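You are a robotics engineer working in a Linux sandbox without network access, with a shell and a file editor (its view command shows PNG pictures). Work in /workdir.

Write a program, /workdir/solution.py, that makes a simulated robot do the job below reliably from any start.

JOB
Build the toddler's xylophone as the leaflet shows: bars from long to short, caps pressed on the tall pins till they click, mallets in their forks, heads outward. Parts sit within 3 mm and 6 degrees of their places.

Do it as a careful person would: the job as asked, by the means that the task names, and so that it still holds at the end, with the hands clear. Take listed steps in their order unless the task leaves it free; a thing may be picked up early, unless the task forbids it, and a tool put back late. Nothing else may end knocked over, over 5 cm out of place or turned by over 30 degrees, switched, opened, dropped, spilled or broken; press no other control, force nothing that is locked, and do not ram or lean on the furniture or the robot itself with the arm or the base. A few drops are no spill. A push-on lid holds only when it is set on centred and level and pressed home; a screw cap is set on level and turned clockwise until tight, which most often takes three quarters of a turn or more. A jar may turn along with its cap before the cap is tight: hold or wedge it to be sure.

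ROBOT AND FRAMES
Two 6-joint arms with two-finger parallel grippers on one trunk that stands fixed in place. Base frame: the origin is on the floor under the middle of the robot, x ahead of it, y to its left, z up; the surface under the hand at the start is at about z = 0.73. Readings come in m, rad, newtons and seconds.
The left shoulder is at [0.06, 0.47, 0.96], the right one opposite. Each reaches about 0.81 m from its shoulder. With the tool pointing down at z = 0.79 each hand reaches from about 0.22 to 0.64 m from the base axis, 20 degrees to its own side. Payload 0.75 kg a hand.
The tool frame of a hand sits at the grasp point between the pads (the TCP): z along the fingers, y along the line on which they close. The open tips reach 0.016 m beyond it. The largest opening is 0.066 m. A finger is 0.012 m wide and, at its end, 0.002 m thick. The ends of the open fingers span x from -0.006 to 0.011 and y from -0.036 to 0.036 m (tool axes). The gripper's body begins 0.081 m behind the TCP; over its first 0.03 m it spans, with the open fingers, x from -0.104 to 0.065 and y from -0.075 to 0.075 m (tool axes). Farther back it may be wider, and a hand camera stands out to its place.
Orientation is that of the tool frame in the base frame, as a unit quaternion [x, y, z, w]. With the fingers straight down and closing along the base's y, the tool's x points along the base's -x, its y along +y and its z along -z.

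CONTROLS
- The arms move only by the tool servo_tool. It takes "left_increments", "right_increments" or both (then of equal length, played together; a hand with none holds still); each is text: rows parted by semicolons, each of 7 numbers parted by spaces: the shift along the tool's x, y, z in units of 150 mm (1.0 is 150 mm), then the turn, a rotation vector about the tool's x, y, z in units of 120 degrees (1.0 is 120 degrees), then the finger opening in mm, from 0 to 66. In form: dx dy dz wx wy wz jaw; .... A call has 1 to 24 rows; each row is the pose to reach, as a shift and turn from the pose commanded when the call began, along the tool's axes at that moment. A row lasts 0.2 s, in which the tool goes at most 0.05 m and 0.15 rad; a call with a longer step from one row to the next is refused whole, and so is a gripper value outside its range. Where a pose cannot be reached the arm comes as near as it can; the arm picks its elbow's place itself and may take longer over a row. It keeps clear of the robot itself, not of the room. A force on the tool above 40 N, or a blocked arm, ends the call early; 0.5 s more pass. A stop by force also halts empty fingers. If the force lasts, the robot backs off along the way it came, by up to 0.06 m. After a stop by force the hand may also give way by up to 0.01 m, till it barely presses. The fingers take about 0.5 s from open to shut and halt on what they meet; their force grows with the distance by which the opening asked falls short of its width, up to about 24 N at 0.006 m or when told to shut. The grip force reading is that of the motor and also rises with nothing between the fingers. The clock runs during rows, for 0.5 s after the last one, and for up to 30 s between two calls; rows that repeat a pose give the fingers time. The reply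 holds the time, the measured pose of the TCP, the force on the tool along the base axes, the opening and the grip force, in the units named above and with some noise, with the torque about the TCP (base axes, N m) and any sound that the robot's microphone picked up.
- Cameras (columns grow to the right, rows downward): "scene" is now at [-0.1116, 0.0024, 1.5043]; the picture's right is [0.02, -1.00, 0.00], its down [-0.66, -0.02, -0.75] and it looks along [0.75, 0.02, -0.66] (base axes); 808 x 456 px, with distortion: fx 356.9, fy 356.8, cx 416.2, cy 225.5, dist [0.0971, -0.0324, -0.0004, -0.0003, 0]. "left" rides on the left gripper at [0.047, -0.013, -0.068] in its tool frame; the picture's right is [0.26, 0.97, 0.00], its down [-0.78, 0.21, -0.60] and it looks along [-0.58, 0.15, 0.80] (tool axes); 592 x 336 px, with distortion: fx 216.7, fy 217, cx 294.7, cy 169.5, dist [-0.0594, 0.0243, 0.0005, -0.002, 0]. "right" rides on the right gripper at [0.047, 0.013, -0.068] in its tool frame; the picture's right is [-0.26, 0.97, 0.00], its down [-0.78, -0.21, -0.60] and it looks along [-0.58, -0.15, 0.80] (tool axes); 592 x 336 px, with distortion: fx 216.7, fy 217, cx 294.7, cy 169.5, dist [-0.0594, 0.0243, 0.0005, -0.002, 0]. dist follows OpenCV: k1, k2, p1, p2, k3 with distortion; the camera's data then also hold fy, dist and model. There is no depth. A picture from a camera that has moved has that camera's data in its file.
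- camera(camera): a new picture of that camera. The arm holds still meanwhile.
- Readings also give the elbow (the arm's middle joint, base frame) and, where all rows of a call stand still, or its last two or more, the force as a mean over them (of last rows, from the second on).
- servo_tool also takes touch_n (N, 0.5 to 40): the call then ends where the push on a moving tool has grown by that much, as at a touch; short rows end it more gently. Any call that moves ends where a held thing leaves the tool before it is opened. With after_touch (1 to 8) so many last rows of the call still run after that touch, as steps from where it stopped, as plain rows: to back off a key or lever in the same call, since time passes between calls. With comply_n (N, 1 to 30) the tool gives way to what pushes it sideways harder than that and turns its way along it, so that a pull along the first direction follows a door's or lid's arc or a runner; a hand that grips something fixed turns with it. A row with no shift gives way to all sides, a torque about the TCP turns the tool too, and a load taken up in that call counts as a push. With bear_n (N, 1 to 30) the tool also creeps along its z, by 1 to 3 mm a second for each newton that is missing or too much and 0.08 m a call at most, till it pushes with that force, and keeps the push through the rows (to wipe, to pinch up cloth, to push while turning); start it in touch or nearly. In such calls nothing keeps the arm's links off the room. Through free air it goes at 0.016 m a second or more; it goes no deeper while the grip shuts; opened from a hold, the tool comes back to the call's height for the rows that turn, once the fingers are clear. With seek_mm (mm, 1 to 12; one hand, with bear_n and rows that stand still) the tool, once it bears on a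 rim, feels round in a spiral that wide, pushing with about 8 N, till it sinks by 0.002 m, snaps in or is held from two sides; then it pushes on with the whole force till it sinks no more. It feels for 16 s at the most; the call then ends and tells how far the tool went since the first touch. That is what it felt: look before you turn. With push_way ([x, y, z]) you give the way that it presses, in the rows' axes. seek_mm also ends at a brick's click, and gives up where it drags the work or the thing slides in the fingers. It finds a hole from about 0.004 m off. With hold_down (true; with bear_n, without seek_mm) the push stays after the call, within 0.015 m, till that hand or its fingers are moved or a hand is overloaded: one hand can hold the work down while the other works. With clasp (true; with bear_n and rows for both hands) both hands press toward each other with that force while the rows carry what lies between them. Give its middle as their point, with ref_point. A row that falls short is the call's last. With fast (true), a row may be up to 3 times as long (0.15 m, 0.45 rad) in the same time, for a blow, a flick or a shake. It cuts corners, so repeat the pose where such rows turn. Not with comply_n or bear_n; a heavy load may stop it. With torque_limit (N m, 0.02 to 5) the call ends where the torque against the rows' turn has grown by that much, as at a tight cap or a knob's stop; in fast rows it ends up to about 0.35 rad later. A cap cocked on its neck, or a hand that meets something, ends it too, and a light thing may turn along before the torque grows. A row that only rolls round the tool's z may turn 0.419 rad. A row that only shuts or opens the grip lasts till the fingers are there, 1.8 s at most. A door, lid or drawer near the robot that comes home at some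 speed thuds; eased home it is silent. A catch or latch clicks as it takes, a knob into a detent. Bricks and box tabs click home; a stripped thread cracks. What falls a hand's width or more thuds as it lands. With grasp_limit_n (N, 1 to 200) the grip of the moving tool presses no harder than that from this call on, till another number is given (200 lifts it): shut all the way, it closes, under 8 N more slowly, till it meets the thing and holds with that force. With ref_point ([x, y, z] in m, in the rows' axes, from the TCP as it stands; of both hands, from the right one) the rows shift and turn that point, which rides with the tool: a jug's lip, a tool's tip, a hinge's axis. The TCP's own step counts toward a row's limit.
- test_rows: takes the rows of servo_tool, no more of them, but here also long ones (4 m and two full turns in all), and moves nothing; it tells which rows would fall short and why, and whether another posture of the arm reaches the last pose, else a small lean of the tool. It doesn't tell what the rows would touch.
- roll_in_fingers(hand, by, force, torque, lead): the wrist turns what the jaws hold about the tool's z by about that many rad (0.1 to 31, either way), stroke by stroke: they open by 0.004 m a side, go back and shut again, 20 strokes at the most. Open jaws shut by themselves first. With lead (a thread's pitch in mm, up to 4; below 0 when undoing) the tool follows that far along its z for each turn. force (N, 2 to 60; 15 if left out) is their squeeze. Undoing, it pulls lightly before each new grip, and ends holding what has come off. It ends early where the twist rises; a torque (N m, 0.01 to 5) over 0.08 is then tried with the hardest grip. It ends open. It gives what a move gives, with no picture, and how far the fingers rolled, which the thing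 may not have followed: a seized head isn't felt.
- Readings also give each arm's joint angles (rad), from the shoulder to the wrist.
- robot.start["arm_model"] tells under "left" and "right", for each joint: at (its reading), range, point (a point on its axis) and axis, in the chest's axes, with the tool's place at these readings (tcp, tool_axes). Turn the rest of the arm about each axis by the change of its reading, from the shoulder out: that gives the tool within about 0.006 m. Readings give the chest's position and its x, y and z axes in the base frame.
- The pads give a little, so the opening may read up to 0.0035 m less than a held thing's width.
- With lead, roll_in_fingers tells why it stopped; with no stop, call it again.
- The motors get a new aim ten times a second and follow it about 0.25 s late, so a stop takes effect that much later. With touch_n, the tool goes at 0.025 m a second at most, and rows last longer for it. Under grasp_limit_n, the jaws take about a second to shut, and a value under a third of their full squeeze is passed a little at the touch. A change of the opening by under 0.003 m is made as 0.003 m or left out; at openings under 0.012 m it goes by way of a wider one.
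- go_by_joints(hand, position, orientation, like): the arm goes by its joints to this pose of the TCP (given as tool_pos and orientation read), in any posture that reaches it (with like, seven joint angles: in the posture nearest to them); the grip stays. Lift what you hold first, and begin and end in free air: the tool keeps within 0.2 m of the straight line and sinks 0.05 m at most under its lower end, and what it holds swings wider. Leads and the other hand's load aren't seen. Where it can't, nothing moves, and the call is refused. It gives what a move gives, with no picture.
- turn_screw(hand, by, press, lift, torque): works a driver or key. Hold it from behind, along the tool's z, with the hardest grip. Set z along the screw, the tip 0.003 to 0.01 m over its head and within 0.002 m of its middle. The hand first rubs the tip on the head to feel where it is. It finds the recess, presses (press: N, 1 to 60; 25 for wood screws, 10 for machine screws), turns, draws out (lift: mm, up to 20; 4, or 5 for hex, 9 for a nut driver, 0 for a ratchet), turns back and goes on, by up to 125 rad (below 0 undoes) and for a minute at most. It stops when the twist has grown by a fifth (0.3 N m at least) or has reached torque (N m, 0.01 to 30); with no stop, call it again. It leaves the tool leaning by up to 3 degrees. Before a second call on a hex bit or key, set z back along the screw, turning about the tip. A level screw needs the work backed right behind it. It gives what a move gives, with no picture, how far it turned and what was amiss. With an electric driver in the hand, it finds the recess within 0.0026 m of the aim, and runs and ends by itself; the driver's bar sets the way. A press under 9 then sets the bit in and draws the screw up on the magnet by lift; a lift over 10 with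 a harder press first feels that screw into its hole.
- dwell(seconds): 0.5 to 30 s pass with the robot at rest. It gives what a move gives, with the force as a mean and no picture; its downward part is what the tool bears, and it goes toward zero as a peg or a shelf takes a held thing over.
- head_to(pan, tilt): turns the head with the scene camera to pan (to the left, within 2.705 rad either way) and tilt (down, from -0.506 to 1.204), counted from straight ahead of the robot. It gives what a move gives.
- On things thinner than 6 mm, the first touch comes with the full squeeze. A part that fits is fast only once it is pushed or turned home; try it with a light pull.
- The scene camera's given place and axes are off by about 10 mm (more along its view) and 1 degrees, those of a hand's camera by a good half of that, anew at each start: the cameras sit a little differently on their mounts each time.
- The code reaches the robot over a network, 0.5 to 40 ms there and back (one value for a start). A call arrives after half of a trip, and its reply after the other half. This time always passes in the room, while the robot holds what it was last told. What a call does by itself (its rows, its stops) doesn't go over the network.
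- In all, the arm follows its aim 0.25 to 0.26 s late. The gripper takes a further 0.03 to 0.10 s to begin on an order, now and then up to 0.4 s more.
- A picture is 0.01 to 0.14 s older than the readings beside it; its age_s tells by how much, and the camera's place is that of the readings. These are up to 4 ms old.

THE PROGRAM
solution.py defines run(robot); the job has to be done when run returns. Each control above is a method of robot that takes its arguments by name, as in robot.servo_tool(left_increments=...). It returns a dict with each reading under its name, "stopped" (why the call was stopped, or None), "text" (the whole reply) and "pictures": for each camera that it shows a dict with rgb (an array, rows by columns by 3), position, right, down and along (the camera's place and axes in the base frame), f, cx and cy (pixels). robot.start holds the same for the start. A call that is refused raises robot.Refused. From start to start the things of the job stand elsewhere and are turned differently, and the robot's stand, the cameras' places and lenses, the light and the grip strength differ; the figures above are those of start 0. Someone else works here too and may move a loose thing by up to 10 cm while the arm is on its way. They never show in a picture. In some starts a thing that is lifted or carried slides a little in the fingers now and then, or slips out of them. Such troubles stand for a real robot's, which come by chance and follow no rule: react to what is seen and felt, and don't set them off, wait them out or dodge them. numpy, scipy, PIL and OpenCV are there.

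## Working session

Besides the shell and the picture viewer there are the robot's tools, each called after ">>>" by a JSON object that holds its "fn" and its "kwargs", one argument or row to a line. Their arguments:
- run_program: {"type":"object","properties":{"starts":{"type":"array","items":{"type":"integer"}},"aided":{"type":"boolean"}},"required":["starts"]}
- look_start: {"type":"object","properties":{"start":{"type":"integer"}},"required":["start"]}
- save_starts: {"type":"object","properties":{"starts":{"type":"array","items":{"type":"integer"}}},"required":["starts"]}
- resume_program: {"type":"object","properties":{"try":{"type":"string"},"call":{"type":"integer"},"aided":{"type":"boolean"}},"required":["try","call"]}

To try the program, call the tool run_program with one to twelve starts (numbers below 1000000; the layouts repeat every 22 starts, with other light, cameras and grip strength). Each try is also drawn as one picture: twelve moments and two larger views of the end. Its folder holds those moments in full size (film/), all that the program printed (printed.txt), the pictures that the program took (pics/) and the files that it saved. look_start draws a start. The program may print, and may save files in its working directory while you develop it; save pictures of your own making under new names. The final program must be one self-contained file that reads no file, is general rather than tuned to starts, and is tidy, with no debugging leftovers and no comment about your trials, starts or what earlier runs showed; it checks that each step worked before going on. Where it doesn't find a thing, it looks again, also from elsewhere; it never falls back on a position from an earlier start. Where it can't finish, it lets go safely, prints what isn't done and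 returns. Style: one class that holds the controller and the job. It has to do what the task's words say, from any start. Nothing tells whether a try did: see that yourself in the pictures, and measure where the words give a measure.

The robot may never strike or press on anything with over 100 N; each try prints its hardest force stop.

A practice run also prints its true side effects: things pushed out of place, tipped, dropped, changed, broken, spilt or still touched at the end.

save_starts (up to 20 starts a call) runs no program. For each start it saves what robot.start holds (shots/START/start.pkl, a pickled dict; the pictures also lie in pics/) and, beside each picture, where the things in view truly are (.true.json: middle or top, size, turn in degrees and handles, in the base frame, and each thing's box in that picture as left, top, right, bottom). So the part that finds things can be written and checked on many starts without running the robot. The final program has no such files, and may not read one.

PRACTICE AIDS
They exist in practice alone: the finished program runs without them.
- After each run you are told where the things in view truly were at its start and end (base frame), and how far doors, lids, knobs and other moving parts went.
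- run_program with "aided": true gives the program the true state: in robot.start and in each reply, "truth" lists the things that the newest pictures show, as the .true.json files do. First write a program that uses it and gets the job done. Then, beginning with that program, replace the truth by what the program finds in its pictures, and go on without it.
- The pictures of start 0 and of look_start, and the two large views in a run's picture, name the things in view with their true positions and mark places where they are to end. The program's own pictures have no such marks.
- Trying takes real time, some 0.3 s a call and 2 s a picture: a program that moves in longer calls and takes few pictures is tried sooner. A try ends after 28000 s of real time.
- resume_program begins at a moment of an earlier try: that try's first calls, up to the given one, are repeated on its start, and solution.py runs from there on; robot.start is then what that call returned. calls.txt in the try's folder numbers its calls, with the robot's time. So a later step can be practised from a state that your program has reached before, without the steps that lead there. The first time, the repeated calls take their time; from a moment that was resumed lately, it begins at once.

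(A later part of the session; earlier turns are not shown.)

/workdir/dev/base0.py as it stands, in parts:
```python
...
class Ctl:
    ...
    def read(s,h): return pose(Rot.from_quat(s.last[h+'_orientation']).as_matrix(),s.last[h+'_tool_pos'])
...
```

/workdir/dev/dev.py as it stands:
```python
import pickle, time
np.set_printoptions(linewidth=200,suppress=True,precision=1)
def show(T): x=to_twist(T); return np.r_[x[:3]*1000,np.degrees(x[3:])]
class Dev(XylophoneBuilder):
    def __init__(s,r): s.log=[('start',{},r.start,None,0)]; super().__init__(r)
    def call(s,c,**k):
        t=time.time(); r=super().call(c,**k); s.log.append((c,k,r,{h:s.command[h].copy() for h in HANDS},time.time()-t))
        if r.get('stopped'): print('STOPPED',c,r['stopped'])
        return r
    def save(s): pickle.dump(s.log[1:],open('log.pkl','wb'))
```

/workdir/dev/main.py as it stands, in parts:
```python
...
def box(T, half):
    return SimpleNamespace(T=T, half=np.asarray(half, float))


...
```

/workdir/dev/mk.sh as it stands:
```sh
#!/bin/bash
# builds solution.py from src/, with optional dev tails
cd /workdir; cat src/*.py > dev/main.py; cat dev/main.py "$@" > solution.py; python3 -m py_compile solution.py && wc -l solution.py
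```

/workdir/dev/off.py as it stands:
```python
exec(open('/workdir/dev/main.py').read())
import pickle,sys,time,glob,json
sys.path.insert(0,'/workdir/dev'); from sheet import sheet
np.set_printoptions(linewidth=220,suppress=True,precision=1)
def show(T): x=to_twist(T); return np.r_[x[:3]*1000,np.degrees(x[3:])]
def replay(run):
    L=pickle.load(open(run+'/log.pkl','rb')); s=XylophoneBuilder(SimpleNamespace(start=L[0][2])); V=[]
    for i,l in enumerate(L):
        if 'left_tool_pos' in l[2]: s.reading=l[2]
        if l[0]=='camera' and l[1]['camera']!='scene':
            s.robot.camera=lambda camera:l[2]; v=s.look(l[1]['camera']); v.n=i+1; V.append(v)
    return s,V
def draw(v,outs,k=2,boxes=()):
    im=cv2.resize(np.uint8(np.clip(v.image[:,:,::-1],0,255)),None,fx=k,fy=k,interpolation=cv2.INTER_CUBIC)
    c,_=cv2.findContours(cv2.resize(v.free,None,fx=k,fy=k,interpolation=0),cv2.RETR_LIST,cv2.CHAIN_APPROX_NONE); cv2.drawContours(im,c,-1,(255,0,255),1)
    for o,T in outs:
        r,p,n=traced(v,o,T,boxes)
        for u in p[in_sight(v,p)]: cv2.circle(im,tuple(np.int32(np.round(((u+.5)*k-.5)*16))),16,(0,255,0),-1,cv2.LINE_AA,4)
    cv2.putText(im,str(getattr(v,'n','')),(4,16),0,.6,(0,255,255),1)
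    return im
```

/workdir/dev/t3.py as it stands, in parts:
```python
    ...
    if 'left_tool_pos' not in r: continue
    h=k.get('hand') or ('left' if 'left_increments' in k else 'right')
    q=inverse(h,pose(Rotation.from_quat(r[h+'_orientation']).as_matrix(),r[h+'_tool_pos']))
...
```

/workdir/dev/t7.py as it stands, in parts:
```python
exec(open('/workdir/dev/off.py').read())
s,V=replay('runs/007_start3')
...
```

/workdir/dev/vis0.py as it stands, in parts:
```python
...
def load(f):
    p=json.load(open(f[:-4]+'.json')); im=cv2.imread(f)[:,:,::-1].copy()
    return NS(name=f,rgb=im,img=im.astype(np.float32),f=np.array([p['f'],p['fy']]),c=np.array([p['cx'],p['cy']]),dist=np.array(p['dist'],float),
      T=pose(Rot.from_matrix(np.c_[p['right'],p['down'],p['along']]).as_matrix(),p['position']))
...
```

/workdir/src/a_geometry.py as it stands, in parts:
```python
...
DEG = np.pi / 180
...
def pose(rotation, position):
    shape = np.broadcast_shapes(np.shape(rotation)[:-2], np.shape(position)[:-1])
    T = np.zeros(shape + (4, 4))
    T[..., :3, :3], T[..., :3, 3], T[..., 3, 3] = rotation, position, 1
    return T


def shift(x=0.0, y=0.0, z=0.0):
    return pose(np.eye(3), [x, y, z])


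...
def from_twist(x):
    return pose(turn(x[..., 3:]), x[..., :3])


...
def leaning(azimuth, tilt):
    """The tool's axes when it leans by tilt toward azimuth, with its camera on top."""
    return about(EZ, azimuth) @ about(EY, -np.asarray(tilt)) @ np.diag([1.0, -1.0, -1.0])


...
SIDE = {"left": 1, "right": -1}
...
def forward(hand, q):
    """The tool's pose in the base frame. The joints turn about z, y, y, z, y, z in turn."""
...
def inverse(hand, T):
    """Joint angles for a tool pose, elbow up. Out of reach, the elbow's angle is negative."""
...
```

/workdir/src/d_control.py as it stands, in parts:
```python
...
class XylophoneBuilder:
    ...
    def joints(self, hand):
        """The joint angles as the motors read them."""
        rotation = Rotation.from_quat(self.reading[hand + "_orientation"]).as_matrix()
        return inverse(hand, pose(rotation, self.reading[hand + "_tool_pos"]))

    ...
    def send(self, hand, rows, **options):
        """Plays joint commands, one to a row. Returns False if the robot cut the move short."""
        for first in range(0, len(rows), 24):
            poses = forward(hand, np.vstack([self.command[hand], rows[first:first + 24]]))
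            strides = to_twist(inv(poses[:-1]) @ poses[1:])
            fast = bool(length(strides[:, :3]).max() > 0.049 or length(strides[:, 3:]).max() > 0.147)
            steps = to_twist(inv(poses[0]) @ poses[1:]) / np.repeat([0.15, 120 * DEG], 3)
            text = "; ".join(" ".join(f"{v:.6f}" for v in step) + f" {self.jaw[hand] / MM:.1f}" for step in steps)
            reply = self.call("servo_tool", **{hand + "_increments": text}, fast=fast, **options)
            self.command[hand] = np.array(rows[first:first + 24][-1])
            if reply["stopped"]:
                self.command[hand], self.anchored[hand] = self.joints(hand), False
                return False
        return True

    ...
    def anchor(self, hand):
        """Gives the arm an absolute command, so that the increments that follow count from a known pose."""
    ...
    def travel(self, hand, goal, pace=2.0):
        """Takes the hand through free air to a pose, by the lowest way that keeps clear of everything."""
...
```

```bash
cd /workdir; cat > dev/t8.py <<'E'
exec(open('/workdir/dev/off.py').read())
L=pickle.load(open(sys.argv[1]+'/log.pkl','rb'))
a,b=int(sys.argv[2]),int(sys.argv[3])
def Q(r,h): return inverse(h,pose(Rotation.from_quat(r[h+'_orientation']).as_matrix(),r[h+'_tool_pos']))
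prev=None
for i,(c,k,r,cmd,t) in enumerate(L):
    if 'left_tool_pos' not in r: continue
    if c=='servo_tool' and a<=i+1<=b:
        h='left' if 'left_increments' in k else 'right'
        rows=np.array([[float(v) for v in x.split()] for x in k[h+'_increments'].split(';')])
        C=inverse(h,forward(h,cmd[h])@from_twist(rows[:,:6]*np.repeat([.15,120*DEG],3)))
        q0,q1=Q(prev,h),Q(r,h)
        print(i+1,len(rows),'dcmd',((C[-1]-cmd[h])*1000).round(1),'dq',((q1-q0)*1000).round(1),'cmd-q',((C[-1]-q1)*1000).round(1))
    prev=r
E
python3 dev/t8.py runs/008_start0 36 90; python3 - <<'E'
import pickle
L=pickle.load(open('/workdir/runs/008_start0/log.pkl','rb'))
print(L[45][2]['text']); print(L[45][1])
E
```

```text
36 3 dcmd [10.9 -0.1 16.2 -0.   0.   0. ] dq [ 0.7 -7.7 11.2  2.1 -8.2 -1.8] cmd-q [  5.8 -36.  -13.1   1.    4.    0.3]
37 4 dcmd [  0.5  63.7  -4.4  18.4 -31.8 -32.9] dq [  0.5  46.5 -15.2  11.  -15.3 -20.5] cmd-q [  5.9 -18.8  -2.3   8.4 -12.5 -12.1]
38 3 dcmd [-11.3 -29.7  -2.1  -1.4   7.5   5.1] dq [ -0.6  -7.5   2.6   7.5  -4.1 -12.9] cmd-q [ -4.9 -41.   -7.   -0.5  -0.9   5.9]
39 3 dcmd [-1.  23.7 10.8  0.  -0.  -0. ] dq [-3.7  1.1 13.7 -3.7  1.4 -3.1] cmd-q [ -2.2 -18.5  -9.8   3.2  -2.3   9. ]
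40 3 dcmd [11.3  0.8  2.6 -0.   0.  -2. ] dq [ 3.6 -0.   0.8 -6.6  7.9 13.6] cmd-q [  5.5 -17.7  -8.1   9.7 -10.2  -6.6]
41 3 dcmd [  1.5 -25.3  -1.8  -2.7  -7.5  -0. ] dq [  0.3  -4.9   3.3   7.1 -17.6  -8.6] cmd-q [  6.7 -38.1 -13.2  -0.1  -0.1   2. ]
42 3 dcmd [ 0.4 21.6  3.8  0.   0.  -0. ] dq [ 0.4  2.1 -4.6 -4.4  2.7  4.3] cmd-q [  6.6 -18.6  -4.8   4.3  -2.8  -2.3]
43 3 dcmd [ 0.5  0.  -3.1 -0.   0.   0. ] dq [ 0.3 -0.1 -1.3  0.   0.7  0.9] cmd-q [  6.9 -18.5  -6.6   4.3  -3.5  -3.1]
44 2 dcmd [-0.1  0.3  2.5 -0.   0.   0. ] dq [ 0.3 -0.7  1.9  0.3  0.3  2.1] cmd-q [  6.5 -17.4  -6.    4.   -3.9  -5.2]
45 3 dcmd [ -0.2  10.  -13.4  -0.    0.    0. ] dq [  0.3   1.4  -0.8   6.8  -6.7 -12. ] cmd-q [  6.   -8.9 -18.6  -2.8   2.8   6.8]
46 3 dcmd [-9.3  7.3 14.3  0.  -0.  -0. ] dq [-0.6 13.1 -2.6 -4.6  7.1  1.3] cmd-q [ -2.7 -14.7  -1.7   1.7  -4.3   5.5]
47 3 dcmd [ -0.5 -26.2 -20.1   0.   -0.   -0. ] dq [  0.4  -1.1 -10.4   0.9  -0.5   0.7] cmd-q [ -3.5 -39.9 -11.4   0.8  -3.9   4.8]
48 3 dcmd [-0.1 -1.9 17.5 -0.  -0.   0. ] dq [ 0.1 -2.1  9.8  0.1 -6.5  0.1] cmd-q [ -3.7 -39.6  -3.7   0.7   2.6   4.7]
49 3 dcmd [11.4 -0.7  0.4 -0.   0.   0. ] dq [ 0.5  1.2 -2.9 -0.3  7.6  7.7] cmd-q [  7.3 -41.5  -0.4   1.   -5.   -3.1]
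50 3 dcmd [ -0.2  28.2 -14.6  -0.    0.    0. ] dq [ 0.1  3.1 -8.7 -4.7  5.8 -2.5] cmd-q [  6.9 -16.4  -6.2   5.7 -10.8  -0.5]
51 3 dcmd [  1.4 -33.4  19.2  -0.   -7.2   0. ] dq [  0.4  -4.8  10.2   4.4 -11.3  -0.6] cmd-q [  7.9 -45.    2.7   1.4  -6.8   0.1]
52 3 dcmd [-12.   -2.4   5.5  -0.    1.8   0. ] dq [ 0.6 -5.2  9.7 -2.3 -7.3  0.4] cmd-q [ -4.7 -42.2  -1.6   3.7   2.3  -0.4]
53 3 dcmd [12.9 -0.7  2.2  0.  -0.  -0. ] dq [ 4.3  0.6 -1.9 -4.4 10.9  6.2] cmd-q [  3.9 -43.5   2.6   8.1  -8.5  -6.6]
54 3 dcmd [-12.   30.4 -15.4  -1.1   3.5   0. ] dq [-2.   4.1 -9.7 -1.2  7.3  2.5] cmd-q [ -6.2 -17.3  -3.1   8.2 -12.3  -9.1]
55 3 dcmd [ 16.7   0.8  12.2  -1.2 -10.    2.1] dq [  3.2   2.2   3.5   4.4 -13.3  -4.8] cmd-q [  7.3 -18.6   5.6   2.6  -9.   -2.2]
56 3 dcmd [-15.4   0.8  -0.2  -0.    4.    0. ] dq [-0.6  0.3 -0.7 -5.7  1.7  5.2] cmd-q [ -7.5 -18.1   6.1   8.3  -6.7  -7.4]
57 3 dcmd [ -0.5   0.9 -11.1  -1.3   1.7   0.4] dq [-0.2 -0.3  2.1  0.9 -1.3 -1.5] cmd-q [ -7.9 -16.9  -7.1   6.1  -3.7  -5.5]
58 2 dcmd [-0.   0.7 -2.6  0.   0.   0. ] dq [-0.7  1.  -1.7  1.1  3.3 -2.2] cmd-q [ -7.2 -17.3  -8.    5.   -7.   -3.3]
59 2 dcmd [-3.7  2.7 -6.4 -0.   2.   0. ] dq [-6.1  0.5 -2.   4.  -1.8 -4.1] cmd-q [ -4.8 -15.1 -12.4   1.1  -3.2   0.8]
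60 3 dcmd [14.3  1.6 -2.2  0.  -0.  -0. ] dq [ 1.9  1.4 -1.2 -0.3  4.2 -0.9] cmd-q [  7.6 -14.9 -13.4   1.4  -7.4   1.7]
61 2 dcmd [-0.2  2.1 -5.1  0.   2.4 -0. ] dq [ 0.1  0.1 -0.6 -0.3  0.3  0.5] cmd-q [  7.3 -12.9 -17.9   1.7  -5.3   1.2]
62 3 dcmd [-12.4   2.1  -4.8  -0.    0.3  -0. ] dq [ -0.3  -1.1   2.7   5.  -10.5  -6.8] cmd-q [ -4.8  -9.8 -25.4  -3.3   5.5   8. ]
63 3 dcmd [ -0.7 -37.5  38.4   0.   -1.5  -1. ] dq [ 0.4 -3.5 14.5 -0.3  4.2  1.1] cmd-q [ -5.9 -43.7  -1.6  -3.   -0.2   5.9]
64 3 dcmd [ -1.5  35.6 -34.9   0.    0.   -0. ] dq [ -1.    6.2 -20.1  -2.2   2.8   2.6] cmd-q [ -6.5 -14.3 -16.4  -0.8  -3.    3.3]
65 3 dcmd [ -0.5 -32.9  20.9   0.   -0.   -0. ] dq [-0.3 -6.9  8.4 -4.6 -1.4  1.4] cmd-q [ -6.7 -40.3  -3.9   3.8  -1.6   1.9]
66 3 dcmd [ 15.1  28.6 -14.3   0.    0.   -0. ] dq [ 4.8 -0.6  4.2  4.1 -8.7 -1.1] cmd-q [  3.7 -11.2 -22.4  -0.2   7.1   3.1]
67 5 dcmd [-15.6 -72.7 -15.3 -28.8  50.7  46.5] dq [ -3.1 -49.   -4.9 -28.4  47.3  38.3] cmd-q [ -8.8 -34.9 -32.8  -0.6  10.6  11.3]
68 3 dcmd [-0.3 25.8 -5.3 -0.  -6.6 -4.3] dq [-1.2  0.1 -4.5  2.6 -4.1 -0.6] cmd-q [ -7.8  -9.1 -33.6  -3.2   8.1   7.6]
69 3 dcmd [12.4  0.3 33.2 -0.  -4.1 -0.6] dq [ 0.1  0.3 13.5 -5.7 -1.   5.4] cmd-q [  4.5  -9.1 -13.9   2.5   5.    1.6]
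70 3 dcmd [  2.1 -26.6 -29.5  -0.   -1.    0. ] dq [  0.1   1.6 -30.8   1.3   8.4   3.2] cmd-q [  6.5 -37.3 -12.7   1.1  -4.4  -1.6]
71 4 dcmd [-16.5  61.5  20.6  32.4 -29.8 -39.3] dq [ -5.4  31.9  19.2  27.2 -34.1 -39. ] cmd-q [ -4.6  -7.7 -11.2   6.3  -0.1  -2. ]
72 3 dcmd [ 15.7 -30.2   7.3  -0.    0.    0. ] dq [ 5.1 -1.   8.4  9.8 -5.7 -8.1] cmd-q [  6.1 -37.  -12.4  -3.5   5.7   6.1]
73 3 dcmd [-12.2  -1.9   6.2   0.   -1.7  14. ] dq [ 0.5 -0.5 -0.  -9.7  4.3 15.6] cmd-q [ -6.6 -38.3  -6.1   6.2  -0.3   4.6]
74 2 dcmd [-0.7  0.   0.5  0.  -0.  -0. ] dq [-0.1 -0.5  0.6  0.1 -0.  -0.2] cmd-q [ -7.1 -37.8  -6.2   6.2  -0.3   4.8]
75 3 dcmd [ -0.7  53.4 -19.8   0.   -0.  -28.7] dq [  0.   26.1  -4.2   3.2  -3.  -14.7] cmd-q [ -7.9 -10.6 -21.8   2.9   2.7  -9.2]
76 3 dcmd [ -1.  -31.9  -5.7   0.    0.    2.2] dq [ -0.7   0.9 -18.8  -1.6   5.9  -3.8] cmd-q [ -8.2 -43.5  -8.7   4.5  -3.2  -3.2]
77 2 dcmd [-0.8 -2.3  9.6  0.   0.  -0. ] dq [-1.9 -2.   2.7  2.8 -0.8 -1.7] cmd-q [ -7.1 -43.9  -1.8   1.7  -2.4  -1.5]
78 3 dcmd [13.8 -0.5  5.6 -0.   0.  -0. ] dq [ 3.5 -0.9  2.  -4.4 -0.3  1.2] cmd-q [  3.2 -43.5   1.9   6.1  -2.1  -2.7]
79 9 dcmd [  296.5 -1343.4  1348.6  -250.6   -17.4   356.1] dq [  298.8 -1377.1  1357.3  -243.    -20.3   348.5] cmd-q [ 0.9 -9.8 -6.8 -1.5  0.8  4.9]
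80 24 dcmd [   62.9  1197.7 -1149.    704.7  -342.7  4998.6] dq [   59.2  1202.6 -1146.1   690.3  -334.5  5001.9] cmd-q [  4.8 -11.  -11.4   5.6 -12.1  -2.7]
81 3 dcmd [-12.   30.9  29.7  22.2 -40.5 -39.6] dq [ -0.9  36.2   9.8  14.8 -39.7 -32. ] cmd-q [ -6.3 -16.4   8.5  13.  -12.9 -10.4]
82 3 dcmd [ -0.1 -27.4   6.9  -6.    7.9   3.4] dq [-0.4 -0.8 10.4 -5.5  0.7  6.6] cmd-q [ -6.  -43.1   5.1  12.5  -5.7 -13.6]
83 3 dcmd [ 13.  -11.  -31.2  -5.5   0.7   6.6] dq [  0.6 -17.8  -5.1  12.3  -0.9 -10.8] cmd-q [  6.4 -36.2 -21.1  -5.3  -4.1   3.8]
84 3 dcmd [-14.   26.6  28.3   0.   -0.   -0. ] dq [-0.7 -0.7 15.  -6.4 -4.6 -1. ] cmd-q [-6.9 -8.8 -7.8  1.2  0.5  4.8]
85 3 dcmd [  0.1  39.6 -14.9  35.9 -46.3 -37.6] dq [ -1.9  37.1  -0.2  33.2 -39.1 -29.2] cmd-q [ -5.   -6.3 -22.5   3.9  -6.7  -3.6]
86 3 dcmd [12.7  2.9 -2.4 -0.   1.7  0. ] dq [ 2.3  5.7 -5.9 -0.3  2.  -1.9] cmd-q [  5.5  -9.1 -19.    4.1  -7.   -1.7]
87 3 dcmd [-13.5 -29.4  13.4   0.    2.   -0. ] dq [-0.4  0.8 -3.8 -7.   5.1  6.9] cmd-q [ -7.6 -39.3  -1.9  11.1 -10.1  -8.6]
88 2 dcmd [-0.2 -2.2  2.2 -4.1  5.1  1.6] dq [-0.5 -1.9  2.3  0.9 -0.2 -1.2] cmd-q [ -7.4 -39.6  -1.9   6.1  -4.7  -5.8]
89 3 dcmd [ 18.3  -5.8  27.9  -0.  -27.5   0. ] dq [  7.1  -3.8  28.2  -1.6 -29.6   3.1] cmd-q [  3.8 -41.7  -2.2   7.7  -2.6  -8.9]
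90 3 dcmd [-14.2  -2.7   2.   12.8   0.    1.9] dq [-2.5 -3.2  2.1  3.7  2.1  6.6] cmd-q [ -7.9 -41.1  -2.3  16.8  -4.7 -13.6]
clock: 53.0
left_tool_pos: [0.5496, 0.0359, 0.812]
left_orientation: [0.946, 0.003, 0.323, -0.002]
left_contact_force: [-1.6, 1.1, 1.0]
left_torque: [-0.01, 0.01, 0.05]
left_grip_width: 0.066
left_gripper_force: 0.0
left_joint angles: [0.869, 1.012, 0.0, 0.894, -0.649, 0.89, -1.937]
left_elbow: [0.245, 0.2519, 1.0689]
right_tool_pos: [0.3564, -0.3491, 0.9979]
right_orientation: [0.966, -0.042, 0.254, 0.009]
right_contact_force: [1.0, 0.6, -0.8]
right_torque: [0.0, -0.01, 0.0]
right_grip_width: 0.066
right_gripper_force: 0.0
right_joint angles: [0.574, -0.36, 0.0, 2.234, -0.396, 0.885, -2.288]
right_elbow: [0.0179, -0.4969, 1.2621]
left joints allow a turn about the tool's z of: [1.047, -4.887]
chest position: [0.0001, -0.0, 0.96]
chest axes: [[1.0, 0.0, 0.0], [0.0, 1.0, 0.0], [0.0, 0.0, 1.0]]
head pan, tilt: [0.024, 0.723]
{'left_increments': '-0.048783 0.010383 0.000684 0.001155 -0.003968 0.005879 66.0; -0.078369 0.005846 0.022403 0.003406 -0.006718 0.008300 66.0; -0.078369 0.005846 0.022403 0.003406 -0.006718 0.008300 66.0', 'fast': False}
```

```bash
cd /workdir; cat > dev/x3.py <<'E'
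def run(robot):
    s=Dev(robot); out=open('o.txt','w')
    try:
        s.state[30:]=[.52,0,0]
        s.surroundings=[box(shift(.5,0,0),[1,1,.02]),box(shift(.78,0,.12),[.06,.25,.14]),box(shift(0,0,0),[.19,1,.11])]
        P=lambda h,az,t,x,y,z:pose(leaning(az*DEG*SIDE[h],t*DEG),[x,y*SIDE[h],z])
        s.travel('right',P('right',5,30,.36,.35,.26))
        h='left'; s.travel(h,P(h,0,38,.55,.035,.12)); s.anchor(h)
        def rep(tag,q0,c0):
            q=s.joints(h); print(tag,'t %.1f'%s.reading['clock'],'dc',(s.command[h]-c0)*1000,'dq',(q-q0)*1000,'c-q',(s.command[h]-q)*1000,'dx',(forward(h,q)-forward(h,q0))[:3,3]*1000,file=out)
        def step(tag,d,n=1,rest=1,**k):
            q0,c0=s.joints(h),s.command[h].copy()
            s.send(h,np.array([c0+d*(i+1)/n for i in range(n)]+[c0+d]*rest),**k); rep(tag,q0,c0)
        def jstep(tag,d):
            q0,c0=s.joints(h),s.command[h].copy(); s.command[h]=c0+d; s.anchor(h); rep(tag,q0,c0)
        E=np.eye(6)*.001
        for i in range(3): step('zero',0*E[0])
        for j,a in((0,14),(1,30)):
            for i in range(6): step('fast%d'%j,a*E[j]*(-1)**i)
            for i in range(6): step('slow%d'%j,a*E[j]*(-1)**i,10)
            for i in range(6): jstep('joint%d'%j,a*E[j]*(-1)**i)
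            for i in range(4): step('touch%d'%j,a*E[j]*(-1)**i,touch_n=30)
        for j in (0,1,2,4):
            for sg in(1,-1):
                for i in range(12): step('small%d'%j,E[j]*sg*(2 if j==0 else 4))
        for j in (0,1,2,4):
            for sg in(1,-1):
                for i in range(12): jstep('jsmall%d'%j,E[j]*sg*(2 if j==0 else 4))
    finally: s.save(); out.close()
E
dev/mk.sh dev/dev.py dev/x3.py
```

```text
721 solution.py
```

>>> {"fn": "run_program", "kwargs": {
  "starts": [0]
}}

```text
start 0: the program ran to its end; ended at 236 s after 244 calls; force stops 0; side effects: none; picture: runs/009_start0/film.png
truly, at the start (base frame, m): xylophone frame middle [0.521, -0.035, 0.766], turned -90.0 degrees; red tone bar middle [0.595, -0.326, 0.744], turned -88.0 degrees; orange tone bar middle [0.595, 0.2, 0.744], turned -93.0 degrees; yellow tone bar middle [0.575, 0.417, 0.744], turned 69.0 degrees; green tone bar middle [0.595, -0.382, 0.744], turned -91.0 degrees; teal tone bar middle [0.595, -0.27, 0.744], turned -88.0 degrees; blue tone bar middle [0.485, 0.322, 0.744], turned -69.0 degrees; purple tone bar middle [0.611, -0.467, 0.744], turned 119.0 degrees; pink tone bar middle [0.697, 0.343, 0.744], turned -98.0 degrees; xylophone mallet middle [0.676, 0.062, 0.755], turned 90.0 degrees; xylophone mallet middle [0.675, -0.133, 0.755], turned -90.0 degrees; pin cap middle [0.683, 0.271, 0.746], turned 70.0 degrees; pin cap middle [0.391, -0.404, 0.746], turned -65.0 degrees; pin cap middle [0.395, 0.183, 0.746], turned 4.0 degrees; pin cap middle [0.37, -0.296, 0.737], turned -21.0 degrees; pin cap middle [0.396, 0.224, 0.746], turned -126.0 degrees
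truly, at the end (base frame, m): xylophone frame middle [0.521, -0.035, 0.766], turned -90.0 degrees; red tone bar middle [0.595, -0.326, 0.744], turned -88.0 degrees; orange tone bar middle [0.595, 0.2, 0.744], turned -93.0 degrees; yellow tone bar middle [0.575, 0.417, 0.744], turned 69.0 degrees; green tone bar middle [0.595, -0.382, 0.744], turned -91.0 degrees; teal tone bar middle [0.595, -0.27, 0.744], turned -88.0 degrees; blue tone bar middle [0.485, 0.322, 0.744], turned -69.0 degrees; purple tone bar middle [0.611, -0.467, 0.744], turned 119.0 degrees; pink tone bar middle [0.697, 0.343, 0.744], turned -98.0 degrees; xylophone mallet middle [0.676, 0.062, 0.755], turned 90.0 degrees; xylophone mallet middle [0.675, -0.133, 0.755], turned -90.0 degrees; pin cap middle [0.683, 0.271, 0.746], turned 70.0 degrees; pin cap middle [0.391, -0.404, 0.746], turned -65.0 degrees; pin cap middle [0.395, 0.183, 0.746], turned 4.0 degrees; pin cap middle [0.37, -0.296, 0.737], turned -21.0 degrees; pin cap middle [0.396, 0.224, 0.746], turned -126.0 degrees
```

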